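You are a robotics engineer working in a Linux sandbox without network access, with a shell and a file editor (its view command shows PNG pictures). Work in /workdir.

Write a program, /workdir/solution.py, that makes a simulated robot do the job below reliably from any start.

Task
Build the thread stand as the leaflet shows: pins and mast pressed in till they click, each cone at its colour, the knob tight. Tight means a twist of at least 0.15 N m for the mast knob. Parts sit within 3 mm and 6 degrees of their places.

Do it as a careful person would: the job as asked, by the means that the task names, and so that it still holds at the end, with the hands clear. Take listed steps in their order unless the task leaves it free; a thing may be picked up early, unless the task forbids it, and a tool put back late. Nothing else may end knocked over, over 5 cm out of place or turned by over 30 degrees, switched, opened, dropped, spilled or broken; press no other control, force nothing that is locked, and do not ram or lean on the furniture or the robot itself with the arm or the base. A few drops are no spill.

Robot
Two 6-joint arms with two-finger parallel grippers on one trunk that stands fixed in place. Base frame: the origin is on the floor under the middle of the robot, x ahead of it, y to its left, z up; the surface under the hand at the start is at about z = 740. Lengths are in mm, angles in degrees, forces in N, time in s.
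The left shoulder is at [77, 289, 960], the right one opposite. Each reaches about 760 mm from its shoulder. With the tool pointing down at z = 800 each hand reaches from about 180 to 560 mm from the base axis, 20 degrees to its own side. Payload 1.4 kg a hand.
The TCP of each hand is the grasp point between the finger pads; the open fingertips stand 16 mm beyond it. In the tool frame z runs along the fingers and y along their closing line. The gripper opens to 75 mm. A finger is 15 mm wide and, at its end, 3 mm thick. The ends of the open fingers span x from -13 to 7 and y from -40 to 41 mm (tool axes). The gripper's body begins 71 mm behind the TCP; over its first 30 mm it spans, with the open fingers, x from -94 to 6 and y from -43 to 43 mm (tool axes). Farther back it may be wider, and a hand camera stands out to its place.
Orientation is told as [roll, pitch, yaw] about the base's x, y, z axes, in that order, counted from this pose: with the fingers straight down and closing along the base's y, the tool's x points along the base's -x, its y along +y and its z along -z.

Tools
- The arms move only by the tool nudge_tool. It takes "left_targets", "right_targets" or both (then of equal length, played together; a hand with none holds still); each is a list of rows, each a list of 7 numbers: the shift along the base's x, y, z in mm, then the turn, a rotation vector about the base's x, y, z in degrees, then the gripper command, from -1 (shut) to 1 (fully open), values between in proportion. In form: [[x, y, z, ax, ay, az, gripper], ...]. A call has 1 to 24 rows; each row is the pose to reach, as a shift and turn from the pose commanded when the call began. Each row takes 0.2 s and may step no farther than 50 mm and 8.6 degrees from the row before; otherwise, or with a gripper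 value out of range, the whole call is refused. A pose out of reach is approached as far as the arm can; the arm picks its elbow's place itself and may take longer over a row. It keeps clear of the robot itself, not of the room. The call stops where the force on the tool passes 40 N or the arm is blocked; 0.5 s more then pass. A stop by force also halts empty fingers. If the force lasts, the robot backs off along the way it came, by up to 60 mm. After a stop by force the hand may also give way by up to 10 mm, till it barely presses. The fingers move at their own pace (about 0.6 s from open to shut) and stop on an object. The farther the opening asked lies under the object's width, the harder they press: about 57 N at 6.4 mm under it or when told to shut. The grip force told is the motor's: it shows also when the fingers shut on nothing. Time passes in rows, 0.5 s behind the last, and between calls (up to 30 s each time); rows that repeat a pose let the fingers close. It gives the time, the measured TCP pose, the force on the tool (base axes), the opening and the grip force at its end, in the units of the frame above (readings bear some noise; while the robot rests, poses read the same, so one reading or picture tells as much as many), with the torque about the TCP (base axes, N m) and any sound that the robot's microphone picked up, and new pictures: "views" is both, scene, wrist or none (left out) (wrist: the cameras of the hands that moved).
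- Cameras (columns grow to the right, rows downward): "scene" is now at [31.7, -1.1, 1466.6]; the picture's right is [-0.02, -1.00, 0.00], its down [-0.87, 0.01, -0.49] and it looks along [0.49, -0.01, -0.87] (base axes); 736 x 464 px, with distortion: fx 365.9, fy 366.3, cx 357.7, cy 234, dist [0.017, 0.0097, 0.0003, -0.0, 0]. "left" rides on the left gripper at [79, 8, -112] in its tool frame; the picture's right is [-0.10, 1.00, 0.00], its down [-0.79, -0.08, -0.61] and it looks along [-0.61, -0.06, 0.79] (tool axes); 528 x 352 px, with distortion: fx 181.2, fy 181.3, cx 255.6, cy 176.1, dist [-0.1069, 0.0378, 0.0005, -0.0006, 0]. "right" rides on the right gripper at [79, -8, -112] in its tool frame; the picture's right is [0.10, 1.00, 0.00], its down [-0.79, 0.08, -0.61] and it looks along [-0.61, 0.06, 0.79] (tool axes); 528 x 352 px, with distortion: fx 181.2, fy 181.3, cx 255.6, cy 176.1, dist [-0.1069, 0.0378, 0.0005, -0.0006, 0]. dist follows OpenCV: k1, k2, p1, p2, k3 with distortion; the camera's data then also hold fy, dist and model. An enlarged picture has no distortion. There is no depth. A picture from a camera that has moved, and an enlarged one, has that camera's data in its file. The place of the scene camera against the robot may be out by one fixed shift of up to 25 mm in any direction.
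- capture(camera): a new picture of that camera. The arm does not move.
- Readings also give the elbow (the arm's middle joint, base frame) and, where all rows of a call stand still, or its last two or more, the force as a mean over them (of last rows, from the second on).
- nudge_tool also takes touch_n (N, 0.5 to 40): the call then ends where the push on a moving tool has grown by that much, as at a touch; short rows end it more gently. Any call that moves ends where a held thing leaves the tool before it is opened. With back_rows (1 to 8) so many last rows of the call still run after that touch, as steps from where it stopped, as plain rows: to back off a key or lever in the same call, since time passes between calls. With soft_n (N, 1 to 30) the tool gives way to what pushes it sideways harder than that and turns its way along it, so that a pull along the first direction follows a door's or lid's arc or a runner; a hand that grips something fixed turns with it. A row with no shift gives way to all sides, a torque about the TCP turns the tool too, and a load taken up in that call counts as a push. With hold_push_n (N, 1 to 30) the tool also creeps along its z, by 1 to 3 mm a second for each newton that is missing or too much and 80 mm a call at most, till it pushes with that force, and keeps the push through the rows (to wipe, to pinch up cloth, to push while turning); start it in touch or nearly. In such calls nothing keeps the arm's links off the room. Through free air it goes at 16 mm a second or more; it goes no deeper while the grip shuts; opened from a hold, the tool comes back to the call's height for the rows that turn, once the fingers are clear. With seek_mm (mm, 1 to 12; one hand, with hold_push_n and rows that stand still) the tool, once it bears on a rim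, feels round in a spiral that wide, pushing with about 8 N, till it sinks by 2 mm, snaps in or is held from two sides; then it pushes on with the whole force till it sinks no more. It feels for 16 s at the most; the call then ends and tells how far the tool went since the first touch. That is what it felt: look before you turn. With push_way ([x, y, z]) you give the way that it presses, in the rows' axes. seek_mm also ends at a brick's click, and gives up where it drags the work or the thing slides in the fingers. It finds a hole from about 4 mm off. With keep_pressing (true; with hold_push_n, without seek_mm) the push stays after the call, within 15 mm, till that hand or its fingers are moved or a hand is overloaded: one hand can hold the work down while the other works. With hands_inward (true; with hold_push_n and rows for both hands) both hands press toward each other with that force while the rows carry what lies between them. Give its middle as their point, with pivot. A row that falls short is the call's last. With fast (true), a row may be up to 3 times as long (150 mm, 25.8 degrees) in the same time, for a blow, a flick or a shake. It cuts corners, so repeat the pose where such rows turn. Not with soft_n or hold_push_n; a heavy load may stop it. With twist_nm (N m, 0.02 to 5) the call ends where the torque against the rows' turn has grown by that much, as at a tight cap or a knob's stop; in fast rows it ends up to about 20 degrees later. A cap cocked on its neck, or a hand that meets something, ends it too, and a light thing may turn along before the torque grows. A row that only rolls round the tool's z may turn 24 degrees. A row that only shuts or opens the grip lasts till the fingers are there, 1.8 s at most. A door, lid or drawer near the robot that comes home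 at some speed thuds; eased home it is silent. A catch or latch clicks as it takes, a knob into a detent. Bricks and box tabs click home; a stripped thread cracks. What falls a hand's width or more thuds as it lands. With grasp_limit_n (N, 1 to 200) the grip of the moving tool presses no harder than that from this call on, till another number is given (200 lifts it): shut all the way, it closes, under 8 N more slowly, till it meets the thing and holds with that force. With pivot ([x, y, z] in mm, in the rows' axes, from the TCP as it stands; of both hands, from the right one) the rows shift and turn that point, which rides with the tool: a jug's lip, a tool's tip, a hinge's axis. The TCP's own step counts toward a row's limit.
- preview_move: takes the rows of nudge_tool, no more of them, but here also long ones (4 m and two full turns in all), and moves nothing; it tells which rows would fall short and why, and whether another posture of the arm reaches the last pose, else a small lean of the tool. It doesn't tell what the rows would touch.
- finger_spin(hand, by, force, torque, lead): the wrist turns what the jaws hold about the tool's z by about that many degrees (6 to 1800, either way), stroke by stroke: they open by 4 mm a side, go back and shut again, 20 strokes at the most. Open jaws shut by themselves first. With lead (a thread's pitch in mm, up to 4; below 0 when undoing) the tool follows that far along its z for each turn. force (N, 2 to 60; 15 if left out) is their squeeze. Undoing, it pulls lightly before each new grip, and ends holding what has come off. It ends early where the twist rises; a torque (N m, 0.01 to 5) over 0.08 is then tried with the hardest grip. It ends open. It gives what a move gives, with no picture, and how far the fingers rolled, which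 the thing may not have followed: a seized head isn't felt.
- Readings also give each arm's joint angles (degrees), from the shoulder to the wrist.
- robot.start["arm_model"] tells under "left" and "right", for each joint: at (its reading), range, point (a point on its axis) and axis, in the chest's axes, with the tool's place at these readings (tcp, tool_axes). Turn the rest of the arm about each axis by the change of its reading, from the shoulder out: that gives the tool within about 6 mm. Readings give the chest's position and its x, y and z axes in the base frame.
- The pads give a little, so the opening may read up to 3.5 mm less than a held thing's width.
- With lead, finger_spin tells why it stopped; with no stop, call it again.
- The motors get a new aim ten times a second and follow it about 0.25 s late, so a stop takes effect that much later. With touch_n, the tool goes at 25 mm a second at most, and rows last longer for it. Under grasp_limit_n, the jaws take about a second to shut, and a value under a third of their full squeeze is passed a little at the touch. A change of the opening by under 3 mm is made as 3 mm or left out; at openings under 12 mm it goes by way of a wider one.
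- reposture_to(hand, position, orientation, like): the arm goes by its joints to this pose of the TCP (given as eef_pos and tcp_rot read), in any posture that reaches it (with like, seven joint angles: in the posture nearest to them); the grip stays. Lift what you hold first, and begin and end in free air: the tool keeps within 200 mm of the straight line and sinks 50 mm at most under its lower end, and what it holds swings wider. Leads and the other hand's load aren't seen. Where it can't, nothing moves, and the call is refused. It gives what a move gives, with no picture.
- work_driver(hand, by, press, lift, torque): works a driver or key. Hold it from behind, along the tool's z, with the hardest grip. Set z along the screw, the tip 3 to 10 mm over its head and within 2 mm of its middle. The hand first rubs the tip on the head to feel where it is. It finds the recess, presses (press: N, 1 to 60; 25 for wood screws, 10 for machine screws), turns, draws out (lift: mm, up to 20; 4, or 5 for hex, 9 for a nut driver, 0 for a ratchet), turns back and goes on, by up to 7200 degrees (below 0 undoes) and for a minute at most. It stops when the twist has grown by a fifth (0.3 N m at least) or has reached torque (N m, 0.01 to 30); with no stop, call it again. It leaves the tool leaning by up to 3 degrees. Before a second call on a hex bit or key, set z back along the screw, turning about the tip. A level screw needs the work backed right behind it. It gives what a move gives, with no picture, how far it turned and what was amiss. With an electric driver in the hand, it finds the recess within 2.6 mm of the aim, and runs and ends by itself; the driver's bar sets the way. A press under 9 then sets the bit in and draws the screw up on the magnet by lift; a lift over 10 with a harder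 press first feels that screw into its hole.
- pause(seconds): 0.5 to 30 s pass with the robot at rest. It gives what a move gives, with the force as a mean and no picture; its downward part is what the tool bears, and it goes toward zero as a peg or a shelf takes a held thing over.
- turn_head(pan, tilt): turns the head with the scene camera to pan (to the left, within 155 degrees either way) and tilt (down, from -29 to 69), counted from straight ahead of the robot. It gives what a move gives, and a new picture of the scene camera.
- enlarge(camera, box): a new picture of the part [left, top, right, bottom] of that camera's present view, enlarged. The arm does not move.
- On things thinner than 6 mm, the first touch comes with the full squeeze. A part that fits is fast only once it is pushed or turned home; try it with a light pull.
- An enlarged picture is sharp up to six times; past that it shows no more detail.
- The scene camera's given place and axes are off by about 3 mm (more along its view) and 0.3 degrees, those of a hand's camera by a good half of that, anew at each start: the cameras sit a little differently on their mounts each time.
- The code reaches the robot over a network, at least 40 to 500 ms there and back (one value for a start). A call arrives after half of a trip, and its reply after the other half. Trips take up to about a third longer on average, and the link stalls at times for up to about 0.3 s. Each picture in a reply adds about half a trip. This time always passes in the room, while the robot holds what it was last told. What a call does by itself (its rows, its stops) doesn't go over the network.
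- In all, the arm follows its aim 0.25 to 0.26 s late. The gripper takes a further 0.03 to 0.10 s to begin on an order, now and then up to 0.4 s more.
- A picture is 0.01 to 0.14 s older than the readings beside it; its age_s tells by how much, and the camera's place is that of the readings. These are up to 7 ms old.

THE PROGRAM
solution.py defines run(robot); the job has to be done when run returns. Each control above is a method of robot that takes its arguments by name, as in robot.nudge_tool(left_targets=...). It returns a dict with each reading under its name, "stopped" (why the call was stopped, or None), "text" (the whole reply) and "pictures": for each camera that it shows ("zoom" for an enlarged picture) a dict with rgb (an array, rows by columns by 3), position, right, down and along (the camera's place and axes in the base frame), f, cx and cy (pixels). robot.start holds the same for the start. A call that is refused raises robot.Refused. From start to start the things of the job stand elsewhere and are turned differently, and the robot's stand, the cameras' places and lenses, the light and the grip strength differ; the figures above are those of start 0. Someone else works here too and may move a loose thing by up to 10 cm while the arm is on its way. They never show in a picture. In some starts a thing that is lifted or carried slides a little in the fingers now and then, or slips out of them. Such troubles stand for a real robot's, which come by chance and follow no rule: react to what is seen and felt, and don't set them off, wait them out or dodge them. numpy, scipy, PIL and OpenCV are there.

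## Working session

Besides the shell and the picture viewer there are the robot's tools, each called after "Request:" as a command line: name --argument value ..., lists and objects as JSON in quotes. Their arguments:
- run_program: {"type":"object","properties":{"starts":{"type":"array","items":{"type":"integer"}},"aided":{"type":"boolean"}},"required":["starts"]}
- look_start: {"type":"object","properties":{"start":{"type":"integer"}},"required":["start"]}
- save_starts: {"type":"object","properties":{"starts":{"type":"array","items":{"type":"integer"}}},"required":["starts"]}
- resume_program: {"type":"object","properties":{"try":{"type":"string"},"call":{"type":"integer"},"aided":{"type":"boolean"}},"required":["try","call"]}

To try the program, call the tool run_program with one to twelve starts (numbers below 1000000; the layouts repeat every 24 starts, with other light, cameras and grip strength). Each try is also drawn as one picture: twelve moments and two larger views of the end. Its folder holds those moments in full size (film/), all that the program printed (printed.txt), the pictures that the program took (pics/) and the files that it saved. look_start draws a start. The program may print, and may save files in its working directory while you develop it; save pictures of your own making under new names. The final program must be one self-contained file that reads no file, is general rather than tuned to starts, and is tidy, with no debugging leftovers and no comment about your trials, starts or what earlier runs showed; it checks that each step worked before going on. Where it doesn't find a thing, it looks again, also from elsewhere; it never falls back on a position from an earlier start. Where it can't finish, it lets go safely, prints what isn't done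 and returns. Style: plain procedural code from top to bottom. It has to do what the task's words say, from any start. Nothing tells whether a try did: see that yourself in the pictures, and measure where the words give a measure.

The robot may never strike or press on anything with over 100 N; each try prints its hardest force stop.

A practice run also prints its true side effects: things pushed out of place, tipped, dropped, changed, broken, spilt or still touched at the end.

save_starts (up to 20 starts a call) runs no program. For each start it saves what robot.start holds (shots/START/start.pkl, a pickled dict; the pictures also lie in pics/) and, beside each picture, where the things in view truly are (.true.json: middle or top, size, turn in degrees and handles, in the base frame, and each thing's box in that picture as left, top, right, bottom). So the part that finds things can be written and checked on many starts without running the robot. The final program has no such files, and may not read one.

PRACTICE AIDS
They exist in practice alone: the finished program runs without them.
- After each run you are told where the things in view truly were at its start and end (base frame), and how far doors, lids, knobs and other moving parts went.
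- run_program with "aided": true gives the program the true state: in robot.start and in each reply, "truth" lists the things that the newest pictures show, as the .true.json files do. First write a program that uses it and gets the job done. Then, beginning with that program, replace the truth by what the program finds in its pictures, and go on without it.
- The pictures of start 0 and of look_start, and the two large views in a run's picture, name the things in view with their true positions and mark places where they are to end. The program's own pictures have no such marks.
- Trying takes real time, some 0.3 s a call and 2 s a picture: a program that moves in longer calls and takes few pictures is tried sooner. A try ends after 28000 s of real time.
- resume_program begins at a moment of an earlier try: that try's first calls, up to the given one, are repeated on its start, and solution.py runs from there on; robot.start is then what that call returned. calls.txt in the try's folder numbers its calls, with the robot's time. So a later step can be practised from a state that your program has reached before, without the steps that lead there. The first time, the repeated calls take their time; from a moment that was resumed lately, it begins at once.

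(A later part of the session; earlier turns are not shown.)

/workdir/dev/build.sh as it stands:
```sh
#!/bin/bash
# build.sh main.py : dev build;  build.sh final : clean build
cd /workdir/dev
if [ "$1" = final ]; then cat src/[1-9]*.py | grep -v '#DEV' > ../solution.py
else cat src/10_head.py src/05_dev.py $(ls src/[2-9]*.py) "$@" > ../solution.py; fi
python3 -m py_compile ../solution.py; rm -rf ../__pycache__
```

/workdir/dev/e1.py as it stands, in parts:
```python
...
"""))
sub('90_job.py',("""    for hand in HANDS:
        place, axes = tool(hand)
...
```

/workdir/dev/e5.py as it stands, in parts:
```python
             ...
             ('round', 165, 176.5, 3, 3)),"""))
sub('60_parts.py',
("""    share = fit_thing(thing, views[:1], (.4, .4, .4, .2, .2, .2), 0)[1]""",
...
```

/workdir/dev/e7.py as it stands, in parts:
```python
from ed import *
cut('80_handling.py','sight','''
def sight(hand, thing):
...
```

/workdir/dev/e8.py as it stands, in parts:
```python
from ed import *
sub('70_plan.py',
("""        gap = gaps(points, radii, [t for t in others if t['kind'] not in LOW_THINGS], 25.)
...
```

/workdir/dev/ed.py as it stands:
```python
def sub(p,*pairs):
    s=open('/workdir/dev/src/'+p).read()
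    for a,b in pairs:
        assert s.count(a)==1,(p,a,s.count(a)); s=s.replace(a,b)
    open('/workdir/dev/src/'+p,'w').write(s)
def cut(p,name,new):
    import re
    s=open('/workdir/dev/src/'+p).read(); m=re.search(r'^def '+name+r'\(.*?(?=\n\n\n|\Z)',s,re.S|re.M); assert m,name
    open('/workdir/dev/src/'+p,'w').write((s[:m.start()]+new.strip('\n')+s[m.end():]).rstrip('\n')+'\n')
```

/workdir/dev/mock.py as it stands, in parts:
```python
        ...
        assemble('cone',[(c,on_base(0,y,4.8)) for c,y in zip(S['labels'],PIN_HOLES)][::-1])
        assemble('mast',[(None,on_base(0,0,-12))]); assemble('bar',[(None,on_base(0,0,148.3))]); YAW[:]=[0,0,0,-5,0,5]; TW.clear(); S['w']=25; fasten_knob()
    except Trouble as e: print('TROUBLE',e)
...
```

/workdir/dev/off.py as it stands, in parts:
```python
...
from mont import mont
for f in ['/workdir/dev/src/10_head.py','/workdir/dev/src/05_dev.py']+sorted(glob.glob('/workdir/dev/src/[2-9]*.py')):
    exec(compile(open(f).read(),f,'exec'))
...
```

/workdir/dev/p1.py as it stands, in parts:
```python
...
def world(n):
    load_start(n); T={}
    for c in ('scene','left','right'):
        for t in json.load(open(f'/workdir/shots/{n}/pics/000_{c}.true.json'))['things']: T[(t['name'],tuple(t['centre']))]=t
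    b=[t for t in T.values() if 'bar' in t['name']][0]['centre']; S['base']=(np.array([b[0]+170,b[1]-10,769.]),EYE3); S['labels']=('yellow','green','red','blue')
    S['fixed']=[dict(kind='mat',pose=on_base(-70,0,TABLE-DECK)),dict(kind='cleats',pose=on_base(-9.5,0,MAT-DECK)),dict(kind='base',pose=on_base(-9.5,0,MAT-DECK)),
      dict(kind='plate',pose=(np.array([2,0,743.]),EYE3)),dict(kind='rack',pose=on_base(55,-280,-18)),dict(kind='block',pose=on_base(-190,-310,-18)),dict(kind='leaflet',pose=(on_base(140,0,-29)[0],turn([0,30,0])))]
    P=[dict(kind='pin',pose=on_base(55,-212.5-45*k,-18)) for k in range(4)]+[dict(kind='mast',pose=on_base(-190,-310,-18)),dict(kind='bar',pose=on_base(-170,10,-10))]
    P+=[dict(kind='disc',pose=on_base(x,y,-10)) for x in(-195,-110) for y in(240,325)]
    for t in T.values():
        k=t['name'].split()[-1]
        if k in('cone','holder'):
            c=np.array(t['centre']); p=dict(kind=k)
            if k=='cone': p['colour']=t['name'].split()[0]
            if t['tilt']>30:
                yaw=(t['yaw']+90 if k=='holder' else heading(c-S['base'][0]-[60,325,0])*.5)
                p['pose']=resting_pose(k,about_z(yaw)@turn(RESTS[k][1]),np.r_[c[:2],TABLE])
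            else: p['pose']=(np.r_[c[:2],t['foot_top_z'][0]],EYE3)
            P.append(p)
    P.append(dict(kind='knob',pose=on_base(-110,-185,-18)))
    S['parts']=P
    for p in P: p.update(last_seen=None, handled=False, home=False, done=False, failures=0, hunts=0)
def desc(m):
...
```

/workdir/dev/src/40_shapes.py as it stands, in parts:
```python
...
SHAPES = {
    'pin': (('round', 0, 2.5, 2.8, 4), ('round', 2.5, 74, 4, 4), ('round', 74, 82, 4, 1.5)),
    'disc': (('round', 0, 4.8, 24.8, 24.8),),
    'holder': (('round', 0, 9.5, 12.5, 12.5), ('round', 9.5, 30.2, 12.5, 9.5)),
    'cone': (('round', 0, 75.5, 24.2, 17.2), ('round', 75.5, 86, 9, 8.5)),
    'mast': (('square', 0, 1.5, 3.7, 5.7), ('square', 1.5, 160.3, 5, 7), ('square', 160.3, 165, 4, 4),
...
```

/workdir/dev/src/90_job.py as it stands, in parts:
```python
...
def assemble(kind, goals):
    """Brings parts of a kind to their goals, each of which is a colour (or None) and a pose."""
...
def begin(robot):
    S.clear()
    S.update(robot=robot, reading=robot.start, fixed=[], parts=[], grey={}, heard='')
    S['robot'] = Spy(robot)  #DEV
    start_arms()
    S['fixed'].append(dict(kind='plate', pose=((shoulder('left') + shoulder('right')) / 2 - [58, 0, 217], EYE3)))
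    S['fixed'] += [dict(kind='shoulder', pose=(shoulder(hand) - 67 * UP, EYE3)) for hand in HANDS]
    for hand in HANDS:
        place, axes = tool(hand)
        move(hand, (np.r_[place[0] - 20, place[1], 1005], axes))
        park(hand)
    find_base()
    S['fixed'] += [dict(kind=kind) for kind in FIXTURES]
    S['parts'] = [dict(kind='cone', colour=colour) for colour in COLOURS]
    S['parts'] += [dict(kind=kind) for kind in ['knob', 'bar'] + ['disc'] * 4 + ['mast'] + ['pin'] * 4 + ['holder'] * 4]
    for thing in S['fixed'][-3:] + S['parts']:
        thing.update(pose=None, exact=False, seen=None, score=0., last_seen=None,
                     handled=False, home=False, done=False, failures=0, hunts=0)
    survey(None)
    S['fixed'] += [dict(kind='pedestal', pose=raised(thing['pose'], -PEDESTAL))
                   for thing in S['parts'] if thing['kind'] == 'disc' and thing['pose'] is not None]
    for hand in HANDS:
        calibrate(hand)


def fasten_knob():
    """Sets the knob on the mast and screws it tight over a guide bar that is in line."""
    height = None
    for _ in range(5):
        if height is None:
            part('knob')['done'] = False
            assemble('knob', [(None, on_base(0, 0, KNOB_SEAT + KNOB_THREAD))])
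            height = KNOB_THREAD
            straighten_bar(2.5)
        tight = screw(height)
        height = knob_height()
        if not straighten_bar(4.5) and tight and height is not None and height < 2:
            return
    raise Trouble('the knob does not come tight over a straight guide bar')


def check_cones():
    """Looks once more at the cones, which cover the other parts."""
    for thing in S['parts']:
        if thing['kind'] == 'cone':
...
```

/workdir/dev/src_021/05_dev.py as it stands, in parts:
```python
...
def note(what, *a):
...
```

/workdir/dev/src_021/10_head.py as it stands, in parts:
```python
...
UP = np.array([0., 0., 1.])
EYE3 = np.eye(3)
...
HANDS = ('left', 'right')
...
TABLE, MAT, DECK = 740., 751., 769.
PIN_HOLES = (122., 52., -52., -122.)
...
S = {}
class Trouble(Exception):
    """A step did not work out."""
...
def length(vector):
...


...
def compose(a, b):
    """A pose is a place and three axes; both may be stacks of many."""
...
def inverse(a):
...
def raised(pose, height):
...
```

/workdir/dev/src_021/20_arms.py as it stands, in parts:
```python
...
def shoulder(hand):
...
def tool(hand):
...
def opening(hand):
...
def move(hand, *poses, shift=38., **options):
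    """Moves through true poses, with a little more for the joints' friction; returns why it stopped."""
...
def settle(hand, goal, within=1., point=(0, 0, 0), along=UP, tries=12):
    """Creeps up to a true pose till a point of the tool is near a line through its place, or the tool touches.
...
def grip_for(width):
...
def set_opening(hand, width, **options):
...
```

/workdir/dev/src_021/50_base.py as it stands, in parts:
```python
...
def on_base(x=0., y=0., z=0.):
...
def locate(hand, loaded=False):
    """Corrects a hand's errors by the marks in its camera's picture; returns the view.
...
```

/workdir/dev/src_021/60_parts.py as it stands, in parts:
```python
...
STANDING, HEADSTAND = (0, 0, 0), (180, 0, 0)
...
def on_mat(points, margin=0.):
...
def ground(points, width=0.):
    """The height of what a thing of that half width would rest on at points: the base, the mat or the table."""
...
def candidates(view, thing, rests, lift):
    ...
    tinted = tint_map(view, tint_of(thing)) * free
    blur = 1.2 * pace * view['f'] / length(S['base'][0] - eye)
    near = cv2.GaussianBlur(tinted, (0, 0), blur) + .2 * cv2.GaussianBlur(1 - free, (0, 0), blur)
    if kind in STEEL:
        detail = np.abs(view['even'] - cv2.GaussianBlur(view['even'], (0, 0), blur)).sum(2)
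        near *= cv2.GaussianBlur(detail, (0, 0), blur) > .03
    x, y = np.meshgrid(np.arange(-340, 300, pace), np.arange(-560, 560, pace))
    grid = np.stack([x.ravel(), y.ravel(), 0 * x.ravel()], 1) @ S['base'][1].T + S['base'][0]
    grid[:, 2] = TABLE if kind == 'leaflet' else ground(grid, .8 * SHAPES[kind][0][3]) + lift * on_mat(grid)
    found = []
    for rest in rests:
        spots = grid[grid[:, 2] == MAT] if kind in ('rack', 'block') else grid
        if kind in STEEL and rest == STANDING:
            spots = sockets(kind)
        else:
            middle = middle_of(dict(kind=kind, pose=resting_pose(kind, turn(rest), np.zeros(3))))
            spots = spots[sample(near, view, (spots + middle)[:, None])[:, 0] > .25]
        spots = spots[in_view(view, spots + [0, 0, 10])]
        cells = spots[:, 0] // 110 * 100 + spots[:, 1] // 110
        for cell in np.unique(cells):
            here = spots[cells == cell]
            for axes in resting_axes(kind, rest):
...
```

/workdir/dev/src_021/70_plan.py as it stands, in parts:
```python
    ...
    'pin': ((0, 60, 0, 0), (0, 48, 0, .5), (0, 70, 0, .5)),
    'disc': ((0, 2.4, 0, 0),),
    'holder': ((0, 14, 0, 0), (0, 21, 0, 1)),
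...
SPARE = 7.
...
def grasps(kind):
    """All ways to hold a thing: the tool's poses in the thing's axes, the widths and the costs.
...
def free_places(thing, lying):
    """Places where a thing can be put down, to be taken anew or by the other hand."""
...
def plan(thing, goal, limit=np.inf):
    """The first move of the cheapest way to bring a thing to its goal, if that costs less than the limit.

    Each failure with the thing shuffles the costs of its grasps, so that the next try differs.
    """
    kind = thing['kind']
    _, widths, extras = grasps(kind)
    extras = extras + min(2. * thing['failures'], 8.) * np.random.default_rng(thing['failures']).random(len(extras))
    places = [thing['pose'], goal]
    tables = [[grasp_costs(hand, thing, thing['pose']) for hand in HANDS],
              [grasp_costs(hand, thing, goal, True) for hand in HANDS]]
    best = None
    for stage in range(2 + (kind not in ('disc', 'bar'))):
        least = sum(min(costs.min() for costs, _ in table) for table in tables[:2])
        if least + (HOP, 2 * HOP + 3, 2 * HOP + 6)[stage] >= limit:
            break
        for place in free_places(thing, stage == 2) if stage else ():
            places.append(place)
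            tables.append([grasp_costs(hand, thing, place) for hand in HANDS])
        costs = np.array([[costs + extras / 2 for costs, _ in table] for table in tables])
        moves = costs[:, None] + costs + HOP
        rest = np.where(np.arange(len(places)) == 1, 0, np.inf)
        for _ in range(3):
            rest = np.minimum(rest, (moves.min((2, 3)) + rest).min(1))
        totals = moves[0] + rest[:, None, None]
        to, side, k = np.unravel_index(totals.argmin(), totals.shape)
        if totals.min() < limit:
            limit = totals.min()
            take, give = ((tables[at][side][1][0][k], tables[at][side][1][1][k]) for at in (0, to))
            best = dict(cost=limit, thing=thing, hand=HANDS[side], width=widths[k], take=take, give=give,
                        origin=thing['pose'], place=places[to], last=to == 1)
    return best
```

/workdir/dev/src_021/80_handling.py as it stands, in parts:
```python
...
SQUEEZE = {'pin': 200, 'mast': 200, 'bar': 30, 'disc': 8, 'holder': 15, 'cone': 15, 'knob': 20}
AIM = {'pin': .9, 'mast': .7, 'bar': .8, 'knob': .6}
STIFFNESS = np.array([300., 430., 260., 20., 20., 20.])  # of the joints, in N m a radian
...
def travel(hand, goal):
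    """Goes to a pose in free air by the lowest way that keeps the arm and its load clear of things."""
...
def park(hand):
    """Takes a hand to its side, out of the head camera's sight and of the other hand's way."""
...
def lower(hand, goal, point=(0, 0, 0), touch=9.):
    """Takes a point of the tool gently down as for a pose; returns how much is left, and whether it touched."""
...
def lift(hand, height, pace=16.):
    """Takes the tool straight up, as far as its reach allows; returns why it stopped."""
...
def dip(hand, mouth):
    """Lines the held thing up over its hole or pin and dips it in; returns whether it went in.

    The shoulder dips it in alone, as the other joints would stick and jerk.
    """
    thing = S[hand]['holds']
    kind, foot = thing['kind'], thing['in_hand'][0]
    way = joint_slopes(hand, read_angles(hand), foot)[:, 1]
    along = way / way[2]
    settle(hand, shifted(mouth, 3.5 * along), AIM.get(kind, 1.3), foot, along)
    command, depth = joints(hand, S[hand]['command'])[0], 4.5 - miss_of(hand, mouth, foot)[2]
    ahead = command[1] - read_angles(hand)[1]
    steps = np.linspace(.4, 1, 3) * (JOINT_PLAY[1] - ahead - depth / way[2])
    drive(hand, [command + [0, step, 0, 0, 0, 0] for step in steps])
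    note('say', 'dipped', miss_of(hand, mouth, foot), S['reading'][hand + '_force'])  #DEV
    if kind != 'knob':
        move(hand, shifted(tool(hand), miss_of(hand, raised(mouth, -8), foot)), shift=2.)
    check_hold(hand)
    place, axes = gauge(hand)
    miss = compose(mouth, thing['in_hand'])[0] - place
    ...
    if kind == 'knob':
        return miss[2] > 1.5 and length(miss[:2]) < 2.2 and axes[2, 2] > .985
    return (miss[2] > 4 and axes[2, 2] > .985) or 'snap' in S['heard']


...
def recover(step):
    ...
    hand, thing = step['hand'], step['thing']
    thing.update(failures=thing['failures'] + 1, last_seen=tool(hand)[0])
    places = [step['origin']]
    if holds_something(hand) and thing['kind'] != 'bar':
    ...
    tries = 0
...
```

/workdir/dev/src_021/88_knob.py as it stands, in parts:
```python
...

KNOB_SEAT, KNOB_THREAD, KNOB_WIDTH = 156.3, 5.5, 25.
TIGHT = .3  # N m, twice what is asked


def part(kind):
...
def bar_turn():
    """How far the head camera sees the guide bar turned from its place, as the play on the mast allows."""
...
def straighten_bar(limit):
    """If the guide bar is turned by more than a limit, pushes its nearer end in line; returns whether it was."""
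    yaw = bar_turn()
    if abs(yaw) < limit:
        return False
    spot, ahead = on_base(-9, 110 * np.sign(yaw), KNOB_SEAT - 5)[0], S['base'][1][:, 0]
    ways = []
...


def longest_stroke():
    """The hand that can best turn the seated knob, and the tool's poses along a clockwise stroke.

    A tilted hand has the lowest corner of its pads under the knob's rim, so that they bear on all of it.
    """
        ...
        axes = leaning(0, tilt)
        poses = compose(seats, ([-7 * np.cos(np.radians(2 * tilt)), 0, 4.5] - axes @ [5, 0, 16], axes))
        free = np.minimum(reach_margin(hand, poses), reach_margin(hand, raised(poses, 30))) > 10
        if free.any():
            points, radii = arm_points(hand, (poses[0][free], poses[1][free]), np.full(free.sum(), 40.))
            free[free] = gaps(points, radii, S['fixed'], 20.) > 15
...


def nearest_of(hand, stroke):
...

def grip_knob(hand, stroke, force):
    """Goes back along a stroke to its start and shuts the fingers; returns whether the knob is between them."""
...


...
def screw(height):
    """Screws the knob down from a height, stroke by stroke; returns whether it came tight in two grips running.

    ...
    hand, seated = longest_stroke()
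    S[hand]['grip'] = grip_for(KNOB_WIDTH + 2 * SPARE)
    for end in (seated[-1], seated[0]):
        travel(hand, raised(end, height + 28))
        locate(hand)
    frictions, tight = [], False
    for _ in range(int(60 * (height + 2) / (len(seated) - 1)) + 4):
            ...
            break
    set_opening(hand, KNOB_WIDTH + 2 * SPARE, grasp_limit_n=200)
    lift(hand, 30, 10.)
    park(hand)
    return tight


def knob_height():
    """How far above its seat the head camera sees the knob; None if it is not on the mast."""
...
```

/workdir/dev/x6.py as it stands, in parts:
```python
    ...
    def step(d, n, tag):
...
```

```bash
cd /workdir/dev; cat > e2.py <<'EOF'
from ed import *
sub('70_plan.py',("""    'disc': ((0, 2.4, 0, 0),),""","""    'disc': ((0, 2.4, 0, 0), (0, 3.6, 0, 1)),"""),
("""    Each failure with the thing shuffles the costs of its grasps, so that the next try differs.
    \"\"\"
    kind = thing['kind']
    _, widths, extras = grasps(kind)
    extras = extras + min(2. * thing['failures'], 8.) * np.random.default_rng(thing['failures']).random(len(extras))
""","""    Grasps like those that have failed with the thing cost more, so that the next try differs.
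    \"\"\"
    kind = thing['kind']
    (spots, turns), widths, extras = grasps(kind)
    extras = np.tile(extras, (2, 1))
    for side, k in thing['failures']:
        apart = np.linalg.norm(spots - spots[k], axis=1) / 20 + np.linalg.norm(turns - turns[k], axis=(1, 2)) / .4
        extras[side] += 4 * np.exp(-apart)
"""),
("""        costs = np.array([[costs + extras / 2 for costs, _ in table] for table in tables])
""","""        costs = np.array([[costs for costs, _ in table] for table in tables]) + extras / 2
"""),
("""            best = dict(cost=limit, thing=thing, hand=HANDS[side], width=widths[k], take=take, give=give,
                        origin=thing['pose'], place=places[to], last=to == 1)""",
"""            best = dict(cost=limit, thing=thing, hand=HANDS[side], choice=(side, k), width=widths[k], take=take,
                        give=give, origin=thing['pose'], place=places[to], last=to == 1)"""),
("    extras = np.tile(extras, (2, 1))\n","    extras = np.array([extras, extras], float)\n"))
sub('80_handling.py',("""    thing.update(failures=thing['failures'] + 1, last_seen=tool(hand)[0])""","""    thing.update(failures=thing['failures'] + [step['choice']], last_seen=tool(hand)[0])"""),
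("""AIM = {'pin': .9, 'mast': .7,""","""AIM = {'pin': .9, 'disc': .9, 'mast': .7,"""),
("""    return (miss[2] > 4 and axes[2, 2] > .985) or 'snap' in S['heard']""",
"""    level = axes[2, 2] > (.9 if kind == 'disc' and length(miss[:2]) < 4 else .985)
    return (miss[2] > 4 and level) or 'snap' in S['heard']"""))
sub('90_job.py',("done=False, failures=0, hunts=0)","done=False, failures=[], hunts=0)"))
cut('90_job.py','fasten_knob','''
def fasten_knob():
    """Sets the knob on the mast and screws it tight over a guide bar that is in line."""
    height = None
    for _ in range(5):
        if height is None:
            part('knob')['done'] = False
            assemble('knob', [(None, on_base(0, 0, KNOB_SEAT + KNOB_THREAD))])
            height = KNOB_THREAD
        straighten_bar(2.5)
        tight = screw(height)
        height = knob_height()
        if height is not None and height < 2:
            if abs(bar_turn()) > 4.5:
                slacken()
            elif tight:
                return
    raise Trouble('the knob does not come tight over a straight guide bar')
''')
sub('60_parts.py',("""    grid[:, 2] = TABLE if kind == 'leaflet' else ground(grid, .8 * SHAPES[kind][0][3]) + lift * on_mat(grid)
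    found = []
    for rest in rests:
""","""    found = []
    for rest in rests:
        overhang = 0. if rest in (STANDING, HEADSTAND) else .8 * SHAPES[kind][0][3]
        grid[:, 2] = TABLE if kind == 'leaflet' else ground(grid, overhang) + lift * on_mat(grid)
"""))
sub('88_knob.py',("""KNOB_SEAT, KNOB_THREAD, KNOB_WIDTH = 156.3, 5.5, 25.
""","""KNOB_SEAT, KNOB_THREAD, KNOB_WIDTH = 156.3, 5.5, 25.
KNOB_CLEAR = 45.  # the opening at which the fingers pass round the knob
"""),
('''pushes its nearer end in line; returns whether it was."""
    yaw = bar_turn()
    if abs(yaw) < limit:
        return False
''','''pushes its nearer end in line."""
    yaw = bar_turn()
    if abs(yaw) < limit:
        return
'''),
("""    park(hand)
    bar_turn()
    return True
""","""    park(hand)
    bar_turn()  #DEV
"""),
("""    A tilted hand has the lowest corner of its pads under the knob's rim, so that they bear on all of it.""",
"""    A tilted hand has the lowest corner of its pads at the foot of the knob's rim, so that they bear on all of it."""),
("0, 4.5] - axes @ [5, 0, 16]","0, 6.5] - axes @ [5, 0, 16]"),
("np.full(free.sum(), 40.))","np.full(free.sum(), KNOB_CLEAR))"),
("""    S[hand]['grip'] = grip_for(KNOB_WIDTH + 2 * SPARE)
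    for end in (seated[-1], seated[0]):
        travel(hand, raised(end, height + 28))
        locate(hand)
""","""    go_over_knob(hand, seated, height)
"""),
("""    set_opening(hand, KNOB_WIDTH + 2 * SPARE, grasp_limit_n=200)
    lift(hand, 30, 10.)
    park(hand)
    return tight
""","""    leave_knob(hand)
    return tight


def slacken():
    \"\"\"Undoes the seated knob by part of a turn, which frees the guide bar.\"\"\"
    hand, seated = longest_stroke()
    stroke = seated[:13][::-1]
    go_over_knob(hand, stroke, 0.)
    if grip_knob(hand, stroke, 60):
        move(hand, *stroke[1:])
        note('state', hand, 'slackened', stroke[-1])  #DEV
    leave_knob(hand)
"""))
cut('88_knob.py','grip_knob','''
def go_over_knob(hand, stroke, height):
    """Brings the open hand over the knob, and learns its errors at both ends of a stroke."""
    S[hand]['grip'] = grip_for(KNOB_CLEAR)
    for end in (stroke[-1], stroke[0]):
        travel(hand, raised(end, height + 28))
        locate(hand)


def leave_knob(hand):
    set_opening(hand, KNOB_CLEAR, grasp_limit_n=200)
    lift(hand, 30, 10.)
    park(hand)


def grip_knob(hand, stroke, force):
    """Goes back over the knob to the start of a stroke and shuts the fingers; returns whether they hold the knob."""
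    for _ in range(2):
        set_opening(hand, KNOB_CLEAR)
        move(hand, *[raised(pose, 18) for pose in stroke[nearest_of(hand, stroke)::-1]], shift=12., rest=2)
        locate(hand)
        settle(hand, raised(stroke[0], 15), 2.)
        left, touched = lower(hand, stroke[0])
        if left < 5:
            settle(hand, raised(stroke[0], left + 1.5) if touched else stroke[0], 1.2)
            set_opening(hand, 0, grasp_limit_n=force)
            note('state', hand, 'shut', stroke[0])  #DEV
            if abs(opening(hand) - KNOB_WIDTH) < 4:
                return True
    return False
''')
import re
for f in ('p1.py','src/05_dev.py'):
    s=open(f).read().replace('failures=0','failures=[]'); open(f,'w').write(s)
s=open('p1.py').read().replace("    P=[dict(kind='pin'","    S['fixed']+=[dict(kind='shoulder', pose=(shoulder(hand) - 67 * UP, EYE3)) for hand in HANDS]\n    P=[dict(kind='pin'"); open('p1.py','w').write(s)
s=open('mock.py').read().replace("YAW[:]=[0,0,0,-5,0,5]","YAW[:]=[0,0,0,-5,-5,0,5]"); open('mock.py','w').write(s)
EOF
python3 e2.py; (python3 mock.py 0 1 2 3 4 5 6 7 8 9 10 11 > m1.txt 2>&1 &) ; timeout 570 python3 mock.py 12 13 14 15 16 17 18 19 20 21 22 23 > m2.txt 2>&1; cat m1.txt m2.txt | cut -c1-900
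```

```text
== 0
   pin R8(t38m155>t38m31)   pin R7(t30m122>t30m46)   pin R7(t30m120>t30m106)   pin R7(t23m82>t23m105)   disc R10(t35m42>t35m170)   disc L8(t25m70>t25m47)   disc L8(t20m90>t20m81)   disc L8(t10m52>t10m68)   holder L10(t30m47>t30m153)   holder R9(t30m117>t30m53)   holder R9(t23m122>t23m44)   holder R9(t15m76>t15m79)   red L7(t30m137>t30m57)   green L7(t38m56>t38m141)   yellow L7(t30m133>t30m136)   blue L9(t45m75>t45m66)   mast R10(t23m47>t23m23)    travel right 1120 80 -2.0753117252692306 23
   bar L11(t35m103>t35m37)   knob R9(t38m37>t38m42)
  rows 4303 calls 547 cpu 20
== 1
   pin R7(t30m123>t30m65)   pin R7(t30m120>t30m104)   pin R7(t30m115>t30m148)   pin R7(t23m73>t23m135)   disc R9(t25m46>t25m145)   disc R9(t15m46>t15m91)   disc L8(t25m73>t25m45)   disc L8(t15m37>t15m45)   holder R8(t30m108>t30m65)   holder R8(t15m32>t15m46)   holder R8(t15m116>t15m91)   holder R13(t46m140>t52m62)   red L8(t45m112>t45m53)   blue R9(t52m29>t52m86)   yellow L7(t30m161>t30m99)   green L20(t40m21>t40m132 LAY)   green L11(t35m27>t60m131)   mast R7(t23m67>t23m76)   bar R10(t25m100>t25m39)   knob R9(t30m46>t30m51)
  rows 4293 calls 564 cpu 30
== 2
   pin R8(t52m162>t52m51)   pin R7(t38m104>t38m38)   pin R7(t30m71>t30m64)   pin R7(t30m66>t30m92)   disc R10(t40m37>t40m141)   disc L9(t35m74>t35m50)   disc L8(t25m119>t25m49)   disc L8(t20m57>t20m61)   holder L8(t23m114>t23m74)   holder R9(t38m95>t38m45)   holder R9(t30m35>t30m68)   holder R9(t23m111>t23m48)   red L8(t38m159>t38m49)   yellow L7(t30m121>t30m98)   green L9(t45m40>t45m114)   blue L11(t52m163>t52m53)   mast R8(t38m25>t38m38)   bar L14(t50m118>t50m21)   knob R10(t45m53>t45m50)
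  rows 4284 calls 567 cpu 19
== 3
   pin R7(t30m120>t30m94)   pin R7(t30m114>t30m127)   pin R7(t30m103>t30m163)   pin R7(t30m89>t30m168)   disc R8(t20m60>t20m131)   disc R9(t15m89>t15m105)   disc R9(t30m39>t30m139)   disc L8(t25m37>t25m61)   holder R8(t23m125>t23m68)   holder R8(t23m139>t23m102)   holder R9(t8m82>t8m73)   holder R9(t0m103>t0m55)   blue R8(t45m29>t45m108)   red R8(t30m56>t30m133)   green L8(t38m38>t38m60)   yellow L7(t30m164>t30m71)   mast R7(t23m90>t23m97)   bar R11(t25m83>t25m47)   knob R9(t23m79>t23m43)
  rows 4173 calls 548 cpu 25
== 4
   pin R8(t45m135>t45m56)   pin R7(t38m103>t38m67)   pin R7(t30m71>t30m84)   pin R7(t30m67>t30m108)   disc R9(t30m41>t30m116)   disc L9(t40m67>t40m38)   disc L9(t30m97>t30m45)   disc L8(t25m34>t25m65)   holder L9(t30m124>t30m87)   holder R9(t30m38>t30m43)   holder R9(t23m48>t23m41)   holder R10(t38m112>t60m113)   red L8(t45m150>t45m49)   green L7(t30m76>t30m48)   yellow L7(t30m140>t30m74)   blue L22(t47m21>t47m101 LAY)   blue R10(t50m70>t45m49)   mast R7(t30m62>t30m39)   bar R14(t50m116>t50m24)   knob R10(t38m69>t38m38)
  rows 4374 calls 568 cpu 37
== 5
   pin R8(t52m163>t52m52)   pin R7(t38m104>t38m38)   pin R7(t30m71>t30m64)   pin R7(t30m66>t30m92)   disc R10(t40m37>t40m141)   disc L9(t35m74>t35m51)   disc L8(t25m119>t25m49)   disc L8(t20m56>t20m61)   holder L8(t23m115>t23m74)   holder L9(t30m35>t30m78)   holder R8(t30m155>t30m68)   holder R10(t38m43>t38m132)   blue L9(t45m115>t45m37)   red L8(t38m167>t38m48)   green L8(t45m37>t45m130)   yellow L7(t30m154>t30m89)   mast R8(t38m25>t38m39)   bar L14(t50m118>t50m21)   knob R10(t45m53>t45m50)
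  rows 4291 calls 570 cpu 19
== 6
   pin R7(t30m120>t30m94)   pin R7(t30m114>t30m128)   pin R7(t30m104>t30m163)   pin R7(t30m89>t30m168)   disc R8(t20m60>t20m131)   disc R9(t15m89>t15m105)   disc R9(t30m37>t30m139)   disc L8(t25m36>t25m61)   holder R8(t23m118>t23m68)   holder R8(t23m126>t23m102)   holder R8(t15m45>t15m105)   holder R22(t23m132>t23m64 LAY)   holder R13(t38m44>t60m48)   blue R8(t45m36>t45m111)   red R8(t30m43>t30m133)   green L7(t38m124>t38m60)   yellow L7(t30m154>t30m71)   mast R7(t23m90>t23m97)   bar R11(t25m83>t25m48)   knob R9(t23m78>t23m43)
  rows 4276 calls 563 cpu 28
== 7
   pin R8(t52m113>t52m42)   pin R7(t45m84>t45m55)   pin R7(t38m53>t38m70)   pin R7(t38m49>t38m92)   disc R9(t35m39>t35m88)   disc R10(t45m25>t45m78)   disc L10(t45m84>t45m57)   disc L8(t30m59>t30m45)   holder L9(t30m92>t30m42)   holder L9(t38m76>t38m41)   holder R9(t30m43>t30m45)   holder R15(t41m40>t60m149)   red L9(t52m147>t52m37)   green L8(t45m53>t45m62)   yellow L7(t38m126>t38m65)   blue L14(t68m130>t68m21)   mast R8(t45m40>t45m55)   bar R24(t31m118>t31m37)   knob R10(t45m91>t45m46)
  rows 4481 calls 631 cpu 13
== 8
   pin R7(t38m106>t38m57)   pin R7(t30m71>t30m62)   pin R7(t30m66>t30m102)   pin R7(t30m57>t30m119)   disc R9(t20m44>t20m78)   disc R9(t30m37>t30m81)   disc R10(t35m32>t35m93)   disc L8(t30m99>t30m69)   holder L8(t30m58>t30m66)   holder R8(t30m36>t30m68)   holder R8(t23m62>t23m77)   holder R26(t17m51>t8m48 LAY)   holder R12(t53m147>t45m54)   red R8(t45m32>t45m163)   green L7(t38m97>t38m51)   yellow L7(t30m150>t30m54)   blue R14(t68m8>t68m86)   mast R7(t30m76>t30m64)   bar R13(t30m37>t30m22)   knob R10(t38m63>t38m51)
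  rows 4458 calls 569 cpu 21
== 9
   pin R7(t30m120>t30m94)   pin R7(t30m114>t30m128)   pin R7(t30m104>t30m163)   pin R7(t30m89>t30m168)   disc R8(t20m60>t20m131)   disc R9(t15m89>t15m105)   disc R9(t30m39>t30m139)   disc L8(t25m36>t25m62)   holder R8(t23m49>t23m68)   holder R9(t15m31>t15m70)    travel right 1120 80 -1.810643886742774 25
    travel right 1120 80 -5.714048602750669 16
   holder R9(t0m124>t0m52)   holder R21(t23m102>t23m64 LAY)   holder R12(t38m44>t60m48)   blue R8(t45m33>t45m111)   red R8(t30m42>t30m133)   green L8(t38m58>t38m60)   yellow L7(t30m170>t30m71)   mast R7(t23m90>t23m97)   bar R11(t25m83>t25m48)   knob R9(t23m78>t23m43)
  rows 4316 calls 565 cpu 28
== 10
   pin L8(t45m40>t45m110)   pin R8(t45m162>t45m39)   pin R7(t30m112>t30m49)   pin R7(t30m101>t30m90)   disc L8(t25m94>t25m60)   disc L8(t20m92>t20m79)   disc L8(t15m64>t15m97)   disc L8(t10m55>t10m93)   holder L8(t15m99>t15m113)   holder L9(t30m31>t30m162)   holder R8(t30m75>t30m50)   holder R8(t23m93>t23m65)   blue L7(t30m135>t30m74)   red L7(t30m142>t30m109)   green L7(t23m82>t23m121)   yellow L7(t23m150>t23m126)   mast L15(t38m64>t38m78)   bar L10(t25m86>t25m43)   knob L9(t30m125>t30m55)
  rows 4161 calls 565 cpu 27
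== 11
   pin R7(t30m124>t30m65)   pin R7(t30m120>t30m104)   pin R7(t30m115>t30m148)   pin R7(t23m73>t23m135)   disc R9(t25m46>t25m145)   disc R9(t15m46>t15m92)   disc L8(t25m73>t25m45)   disc L8(t15m37>t15m45)   holder R8(t30m117>t30m65)   holder R9(t15m53>t15m46)   holder R9(t23m38>t23m124)   holder R10(t30m129>t30m54)   blue R8(t45m26>t45m115)   red L8(t45m99>t45m53)   green L7(t30m115>t30m60)   yellow L7(t30m132>t30m97)   mast R7(t23m67>t23m76)   bar R10(t25m100>t25m39)   knob R9(t30m45>t30m51)
  rows 4210 calls 551 cpu 27
== 12
   pin R7(t30m123>t30m64)   pin R7(t30m120>t30m104)   pin R7(t30m115>t30m148)   pin R7(t23m73>t23m135)   disc R9(t25m46>t25m145)   disc R9(t15m46>t15m91)   disc L8(t25m73>t25m45)   disc L8(t15m37>t15m43)   holder R8(t30m52>t30m65)   holder R8(t23m45>t23m79)   holder R8(t15m134>t15m90)   holder R8(t8m51>t8m77)   red R8(t38m35>t38m164)   green L7(t30m119>t30m60)   yellow L7(t30m142>t30m97)   blue L13(t52m109>t52m24)   mast R7(t23m67>t23m76)   bar R10(t25m100>t25m39)   knob R9(t30m46>t30m50)
  rows 4197 calls 550 cpu 19
== 13
   pin L8(t45m44>t45m73)   pin R7(t30m170>t30m48)   pin R7(t30m168>t30m118)   pin R7(t23m129>t23m126)   disc L8(t20m52>t20m50)   disc L8(t15m62>t15m73)   disc L8(t5m34>t5m84)   disc L8(t5m49>t5m76)   holder L8(t30m54>t30m127)   holder R8(t30m65>t30m55)   holder R8(t15m69>t15m60)   holder R9(t8m122>t8m68)   blue L7(t30m157>t30m82)   red L7(t30m90>t30m126)   green L7(t23m83>t23m147)   yellow L7(t30m113>t30m148)   mast R15(t30m51>t30m44)    out of reach right [ 211.2 -262.8 1070. ] -14.068847350259432 (array([ -18.8,  -41.5,  115.4,   92.7,   46.7, -111. ]), np.float64(326.41746827104794))
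   bar L10(t20m75>t20m65)   knob L9(t23m83>t23m60)
  rows 4219 calls 568 cpu 25
== 14
   pin L8(t45m40>t45m110)   pin R8(t45m163>t45m39)   pin R7(t30m112>t30m49)   pin R7(t30m100>t30m90)   disc L8(t25m94>t25m59)   disc L8(t20m92>t20m79)   disc L8(t15m64>t15m97)   disc L8(t15m37>t15m111)   holder L9(t38m111>t38m131)   holder L9(t23m135>t23m38)   holder R8(t30m48>t30m50)   holder R13(t38m94>t60m132)   blue L7(t30m43>t30m74)   red L7(t30m158>t30m109)   green L7(t23m73>t23m121)   yellow L7(t23m150>t23m126)   mast L15(t38m64>t38m78)   bar L10(t25m86>t25m43)   knob L9(t30m125>t30m55)
  rows 4208 calls 569 cpu 24
== 15
   pin R7(t30m124>t30m65)   pin R7(t30m120>t30m104)   pin R7(t30m115>t30m148)   pin R7(t23m73>t23m135)   disc R9(t25m45>t25m145)   disc R9(t15m46>t15m92)   disc L8(t25m73>t25m45)   disc L8(t15m37>t15m45)   holder R8(t30m98>t30m65)   holder R8(t15m50>t15m46)    travel right 1120 80 -0.8236805234702587 13
    travel right 1120 80 -2.1152967172547648 23
   holder R8(t15m137>t15m91)   holder R18(t38m16>t60m65)   blue R9(t45m21>t45m118)   red L8(t45m113>t45m53)   yellow L7(t30m144>t30m100)   green L19(t40m36>t40m131 LAY)   green L11(t35m27>t60m131)   mast R7(t23m67>t23m77)   bar R10(t25m100>t25m39)   knob R9(t30m45>t30m51)
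  rows 4303 calls 566 cpu 34
== 16
   pin R7(t38m106>t38m56)   pin R7(t30m71>t30m61)   pin R7(t30m66>t30m102)   pin R7(t30m57>t30m119)   disc R9(t20m43>t20m78)   disc R9(t30m37>t30m81)   disc R10(t35m32>t35m93)   disc L8(t30m99>t30m69)   holder L8(t30m100>t30m65)   holder R9(t30m39>t30m70)   holder R8(t23m73>t23m77)   holder R11(t8m113>t8m47)   red R8(t45m32>t45m162)   green L7(t38m97>t38m50)   yellow L7(t30m150>t30m54)   blue L15(t45m24>t45m150 via)   blue R7(t30m138>t30m101)   mast R7(t30m76>t30m64)   bar R13(t30m37>t30m22)   knob R10(t38m63>t38m51)
  rows 4404 calls 567 cpu 27
== 17
   pin R7(t38m155>t38m65)   pin R7(t30m121>t30m76)   pin R7(t30m120>t30m129)   pin R7(t23m84>t23m122)   disc R9(t25m45>t25m137)   disc L9(t35m38>t35m58)   disc L8(t20m89>t20m56)   disc L8(t15m31>t15m69)   holder R9(t38m116>t38m59)   holder R8(t23m101>t23m51)   holder R8(t15m37>t15m71)   holder R10(t38m30>t60m65)   red L7(t38m119>t38m57)   yellow L7(t23m154>t23m91)   blue L10(t45m132>t45m33)   green L18(t32m35>t32m33 LAY)   green L10(t35m38>t60m155)   mast R7(t23m52>t23m51)   bar R11(t35m98>t35m44)   knob R9(t30m53>t30m50)
  rows 4297 calls 566 cpu 29
== 18
   pin R7(t38m155>t38m65)   pin R7(t30m121>t30m76)   pin R7(t30m120>t30m129)   pin R7(t23m84>t23m123)   disc R9(t25m45>t25m137)   disc L9(t35m37>t35m58)   disc L8(t20m89>t20m56)   disc L8(t15m31>t15m69)   holder L8(t23m63>t23m100)   holder R8(t30m121>t30m83)   holder R8(t23m154>t23m104)   holder R22(t23m118>t23m120 LAY)   holder R13(t38m75>t60m65)   blue R8(t45m30>t45m130)   red L8(t38m143>t38m57)   green L7(t30m45>t30m89)   yellow L7(t30m171>t30m119)   mast R7(t23m52>t23m52)   bar R11(t35m98>t35m44)   knob R9(t30m53>t30m50)
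  rows 4285 calls 567 cpu 26
== 19
   pin R7(t38m106>t38m56)   pin R7(t30m71>t30m62)   pin R7(t30m67>t30m102)   pin R7(t30m58>t30m119)   disc R9(t20m43>t20m78)   disc R9(t30m37>t30m81)   disc R10(t35m32>t35m93)   disc L8(t30m99>t30m66)   holder L9(t30m117>t30m66)   holder R8(t30m154>t30m68)   holder R9(t23m157>t23m77)   holder R10(t38m32>t38m157)   red R8(t45m40>t45m162)   yellow L7(t30m150>t30m58)   blue R13(t60m8>t60m106)   green L23(t47m16>t47m69 LAY)   green R12(t28m21>t68m127)   mast R7(t30m76>t30m64)   bar R13(t30m37>t30m22)   knob R10(t38m63>t38m51)
  rows 4427 calls 567 cpu 23
== 20
   pin R7(t30m124>t30m65)   pin R7(t30m120>t30m104)   pin R7(t30m115>t30m148)   pin R7(t23m73>t23m135)   disc R9(t25m42>t25m145)   disc R9(t15m46>t15m91)   disc L8(t25m73>t25m45)   disc L8(t15m37>t15m45)   holder R8(t30m74>t30m65)   holder R10(t15m71>t15m46)   holder R12(t38m15>t60m75)   holder R23(t48m16>t52m65)   red R7(t38m51>t38m164)   green L7(t30m105>t30m60)   yellow L7(t30m145>t30m97)   blue L13(t52m111>t52m24)   mast R7(t23m67>t23m76)   bar R10(t25m100>t25m39)   knob R9(t30m45>t30m51)
  rows 4222 calls 551 cpu 28
== 21
   pin R7(t38m106>t38m56)   pin R7(t30m71>t30m62)   pin R7(t30m66>t30m102)   pin R7(t30m57>t30m119)   disc R9(t20m43>t20m78)   disc R9(t30m36>t30m81)   disc R10(t35m32>t35m93)   disc L8(t30m99>t30m69)   holder R8(t38m74>t38m56)   holder R10(t30m19>t30m70)   holder R9(t23m117>t23m78)   holder R13(t46m58>t52m56)   blue R9(t52m31>t52m137)   red L9(t52m150>t52m44)   green L8(t45m42>t45m68)   yellow L7(t30m155>t30m54)   mast R7(t30m76>t30m64)   bar R13(t30m37>t30m22)   knob R10(t38m63>t38m51)
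  rows 4309 calls 553 cpu 18
== 22
   pin R8(t38m155>t38m31)   pin R7(t30m122>t30m47)   pin R7(t30m120>t30m106)   pin R7(t23m82>t23m105)   disc R10(t35m42>t35m170)   disc L8(t25m70>t25m47)   disc L8(t15m112>t15m60)   disc L8(t10m52>t10m68)   holder L8(t23m54>t23m120)   holder R8(t30m94>t30m53)   holder R8(t23m43>t23m81)   holder R14(t38m118>t60m82)   blue L9(t45m76>t45m71)   red L7(t30m153>t30m57)   green L7(t30m34>t30m114)   yellow L7(t30m146>t30m136)   mast R10(t23m47>t23m23)    travel right 1120 80 -2.0812658281616905 23
   bar L11(t35m103>t35m37)   knob R9(t38m37>t38m42)
  rows 4286 calls 547 cpu 25
== 23
   pin R7(t38m106>t38m56)   pin R7(t30m71>t30m62)   pin R7(t30m66>t30m102)   pin R7(t30m57>t30m119)   disc R9(t20m44>t20m78)   disc R9(t30m37>t30m81)   disc R9(t35m32>t35m93)   disc L8(t30m99>t30m69)   holder R9(t38m70>t38m56)   holder R10(t23m119>t23m16)   holder R11(t45m54>t45m169)   holder R11(t46m84>t52m57)   red R8(t45m32>t45m162)   green L7(t38m97>t38m50)   yellow L7(t30m150>t30m54)   blue R11(t60m15>t60m112)   mast R7(t30m76>t30m64)   bar R13(t30m37>t30m22)   knob R10(t38m63>t38m51)
  rows 4351 calls 554 cpu 19
```

```bash
cd /workdir/dev; cat > p5.py <<'EOF'
from p1 import *
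for n in (8,13,7,3):
    world(n)
    for k,p in enumerate([p for p in S['parts'] if p['kind']=='pin']): p['pose']=on_base(0,PIN_HOLES[k],-12)
    d=[p for p in S['parts'] if p['kind']=='disc'][0]
    o=[]
    for pl in free_places(d,False)+[on_base(-100,60,-18),on_base(-10,87,0),on_base(-140,-420,-29),on_base(70,200,-18),on_base(-270,100,-29)]:
        d['pose']=pl
        m=plan(d,on_base(0,-52,0))
        o.append(str((pl[0]-S['base'][0]).round())+(desc(m)+str(compose(inverse(d['pose']),m['take'])[0].round()) if m else 'NONE'))
    print(n,*o,sep='\n   ')
EOF
python3 p5.py
```

```text
8
   [-208.  216.  -18.]R16(t10m36>t10m25)[-3.  3. 17.]
   [-112.   96.  -18.]R16(t0m34>t0m18)[ 1. -1. 16.]
   [-112.  -84.  -18.]R15(t0m109>t0m18)[ 1. -1. 16.]
   [ -52. -216.  -18.]R15(t5m42>t5m20)[-5.  0. 17.]
   [-100.   60.  -18.]R16(t10m65>t10m25)[-2.  3. 17.]
   [-10.  87.   0.]R26(t10m5>t10m25)[ 0.  4. 17.]
   [-140. -420.  -29.]R15(t10m50>t10m25)[-3.  2. 17.]
   [ 70. 200. -18.]NONE
   [-270.  100.  -29.]R15(t10m82>t10m25)[-3. -2. 17.]
13
   [-208. -216.  -18.]R15(t0m82>t0m37)[ 1.  1. 16.]
   [-208.  216.  -18.]L15(t5m30>t5m38)[-2.  4. 17.]
   [-112.  -60.  -18.]L14(t10m126>t10m47)[-1.  0. 16.]
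   [-112.   36.  -18.]L14(t10m152>t10m47)[-1.  0. 16.]
   [-100.   60.  -18.]L14(t10m148>t10m47)[-0.  1. 16.]
   [-10.  87.   0.]L15(t10m125>t10m47)[-0.  1. 16.]
   [-140. -420.  -29.]R14(t10m62>t10m37)[-1.  0. 16.]
   [ 70. 200. -18.]L19(t10m65>t10m33)[ 0.  4. 17.]
   [-270.  100.  -29.]NONE
7
   [-208.  216.  -18.]NONE
   [-184. -216.  -18.]NONE
   [-112.   96.  -18.]NONE
   [-112.  -36.  -18.]NONE
   [-100.   60.  -18.]NONE
   [-10.  87.   0.]NONE
   [-140. -420.  -29.]NONE
   [ 70. 200. -18.]NONE
   [-270.  100.  -29.]NONE
3
   [-208.  216.  -18.]R14(t5m70>t5m61)[ 0.  0. 16.]
   [-112.  144.  -18.]R14(t10m88>t10m82)[-1. -1. 16.]
   [-208. -192.  -18.]R13(t5m62>t5m61)[ 0. -0. 16.]
   [-112.  -36.  -18.]R13(t5m165>t5m61)[ 0.  0. 16.]
   [-100.   60.  -18.]R14(t10m131>t10m82)[-0. -1. 16.]
   [-10.  87.   0.]R14(t10m39>t10m82)[-0. -1. 16.]
   [-140. -420.  -29.]R13(t5m117>t5m61)[ 0. -0. 16.]
   [ 70. 200. -18.]NONE
   [-270.  100.  -29.]NONE
```

```bash
cd /workdir/dev; python3 - <<'EOF'
from ed import *
sub('70_plan.py',("""    'disc': ((0, 2.4, 0, 0), (0, 3.6, 0, 1)),""","""    'disc': ((0, 2.4, 0, 0), (0, 3.6, 0, 1), (0, 4.8, 0, 3)),"""))
EOF
python3 p5.py; python3 mock.py 7 8 | cut -c1-500
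```

```text
8
   [-208.  216.  -18.]R14(t20m68>t20m61)[-1. -3. 17.]
   [-112.   96.  -18.]R14(t20m90>t20m61)[-3. -1. 17.]
   [-112.  -84.  -18.]R14(t20m160>t20m61)[-3. -1. 17.]
   [ -52. -216.  -18.]R14(t20m145>t20m61)[-3.  0. 17.]
   [-100.   60.  -18.]R14(t20m106>t20m61)[-2. -2. 17.]
   [-10.  87.   0.]R19(t50m93>t50m160)[-2. -8. 14.]
   [-140. -420.  -29.]R14(t20m168>t20m61)[-3.  1. 17.]
   [ 70. 200. -18.]NONE
   [-270.  100.  -29.]R15(t20m62>t20m61)[ 3. -1. 17.]
13
   [-208. -216.  -18.]R15(t0m82>t0m37)[ 1.  1. 16.]
   [-208.  216.  -18.]L15(t5m30>t5m38)[-2.  4. 17.]
   [-112.  -60.  -18.]L14(t15m147>t15m67)[-2.  1. 17.]
   [-112.   36.  -18.]L14(t15m131>t15m67)[-2.  0. 17.]
   [-100.   60.  -18.]L14(t20m103>t20m91)[-3.  1. 17.]
   [-10.  87.   0.]L14(t10m125>t10m47)[-0.  1. 18.]
   [-140. -420.  -29.]R14(t15m41>t15m59)[-2.  1. 17.]
   [ 70. 200. -18.]L18(t5m67>t5m36)[ 0. -3. 17.]
   [-270.  100.  -29.]NONE
7
   [-208.  216.  -18.]R15(t35m64>t35m60)[-3. -5. 16.]
   [-184. -216.  -18.]R15(t35m54>t35m60)[-6. -2. 16.]
   [-112.   96.  -18.]R16(t30m67>t30m40)[-4. -3. 17.]
   [-112.  -36.  -18.]R15(t35m161>t35m60)[-6. -2. 16.]
   [-100.   60.  -18.]R15(t35m102>t35m60)[-4. -4. 16.]
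   [-10.  87.   0.]R19(t50m29>t50m115)[-2. -8. 14.]
   [-140. -420.  -29.]R15(t35m125>t35m60)[-6.  2. 16.]
   [ 70. 200. -18.]NONE
   [-270.  100.  -29.]R16(t30m153>t30m40)[-5. -1. 17.]
3
   [-208.  216.  -18.]R14(t5m70>t5m61)[ 0.  0. 16.]
   [-112.  144.  -18.]R14(t10m88>t10m82)[-1. -1. 16.]
   [-208. -192.  -18.]R13(t5m62>t5m61)[ 0. -0. 16.]
   [-112.  -36.  -18.]R13(t5m165>t5m61)[ 0.  0. 16.]
   [-100.   60.  -18.]R14(t10m131>t10m82)[-0. -1. 16.]
   [-10.  87.   0.]R14(t10m39>t10m82)[-0. -1. 18.]
   [-140. -420.  -29.]R13(t5m117>t5m61)[ 0. -0. 16.]
   [ 70. 200. -18.]R17(t40m13>t40m146)[-2. -7. 15.]
   [-270.  100.  -29.]R17(t35m34>t35m159)[ 5. -3. 16.]
== 7
   pin R8(t52m113>t52m42)   pin R7(t45m84>t45m55)   pin R7(t38m53>t38m70)   pin R7(t38m49>t38m92)   disc R9(t35m39>t35m88)   disc R10(t45m25>t45m78)   disc L10(t45m84>t45m57)   disc L8(t30m59>t30m45)   holder L9(t30m92>t30m42)   holder L9(t38m76>t38m41)   holder R9(t30m43>t30m45)   holder R15(t41m40>t60m149)   red L9(t52m147>t52m37)   green L8(t45m53>t45m62)   yellow L7(t38m126>t38m65)   blue L14(t68m130>t68m21)   mast R8(t45m40>t45m55)   bar R24(t31m118>t31m37)   knob R10(t45m91>t45m46)
  rows 4481 calls 631 cpu 16
== 8
   pin R7(t38m106>t38m57)   pin R7(t30m71>t30m62)   pin R7(t30m66>t30m102)   pin R7(t30m57>t30m119)   disc R9(t20m44>t20m78)   disc R9(t30m37>t30m81)   disc R10(t35m32>t35m93)   disc L8(t30m99>t30m69)   holder L8(t30m58>t30m66)   holder R8(t30m36>t30m68)   holder R8(t23m62>t23m77)   holder R26(t17m51>t8m48 LAY)   holder R12(t53m147>t45m54)   red R8(t45m32>t45m163)   green L7(t38m97>t38m51)   yellow L7(t30m150>t30m54)   blue R14(t68m8>t68m86)   mast R7(t30m76>t30m64)   bar R13(t30m37>t30m22)   kn
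  rows 4458 calls 569 cpu 23
```

```bash
cd /workdir/dev; ./build.sh x0.py; rm -rf src_023; cp -r src src_023; free -m; df -h /workdir | tail -1
```

```text
               total        used        free      shared  buff/cache   available
Mem:            3984         361        3500          13         360        3623
Swap:              0           0           0
/dev/vda        252G  5.0G   77G   7% /
```

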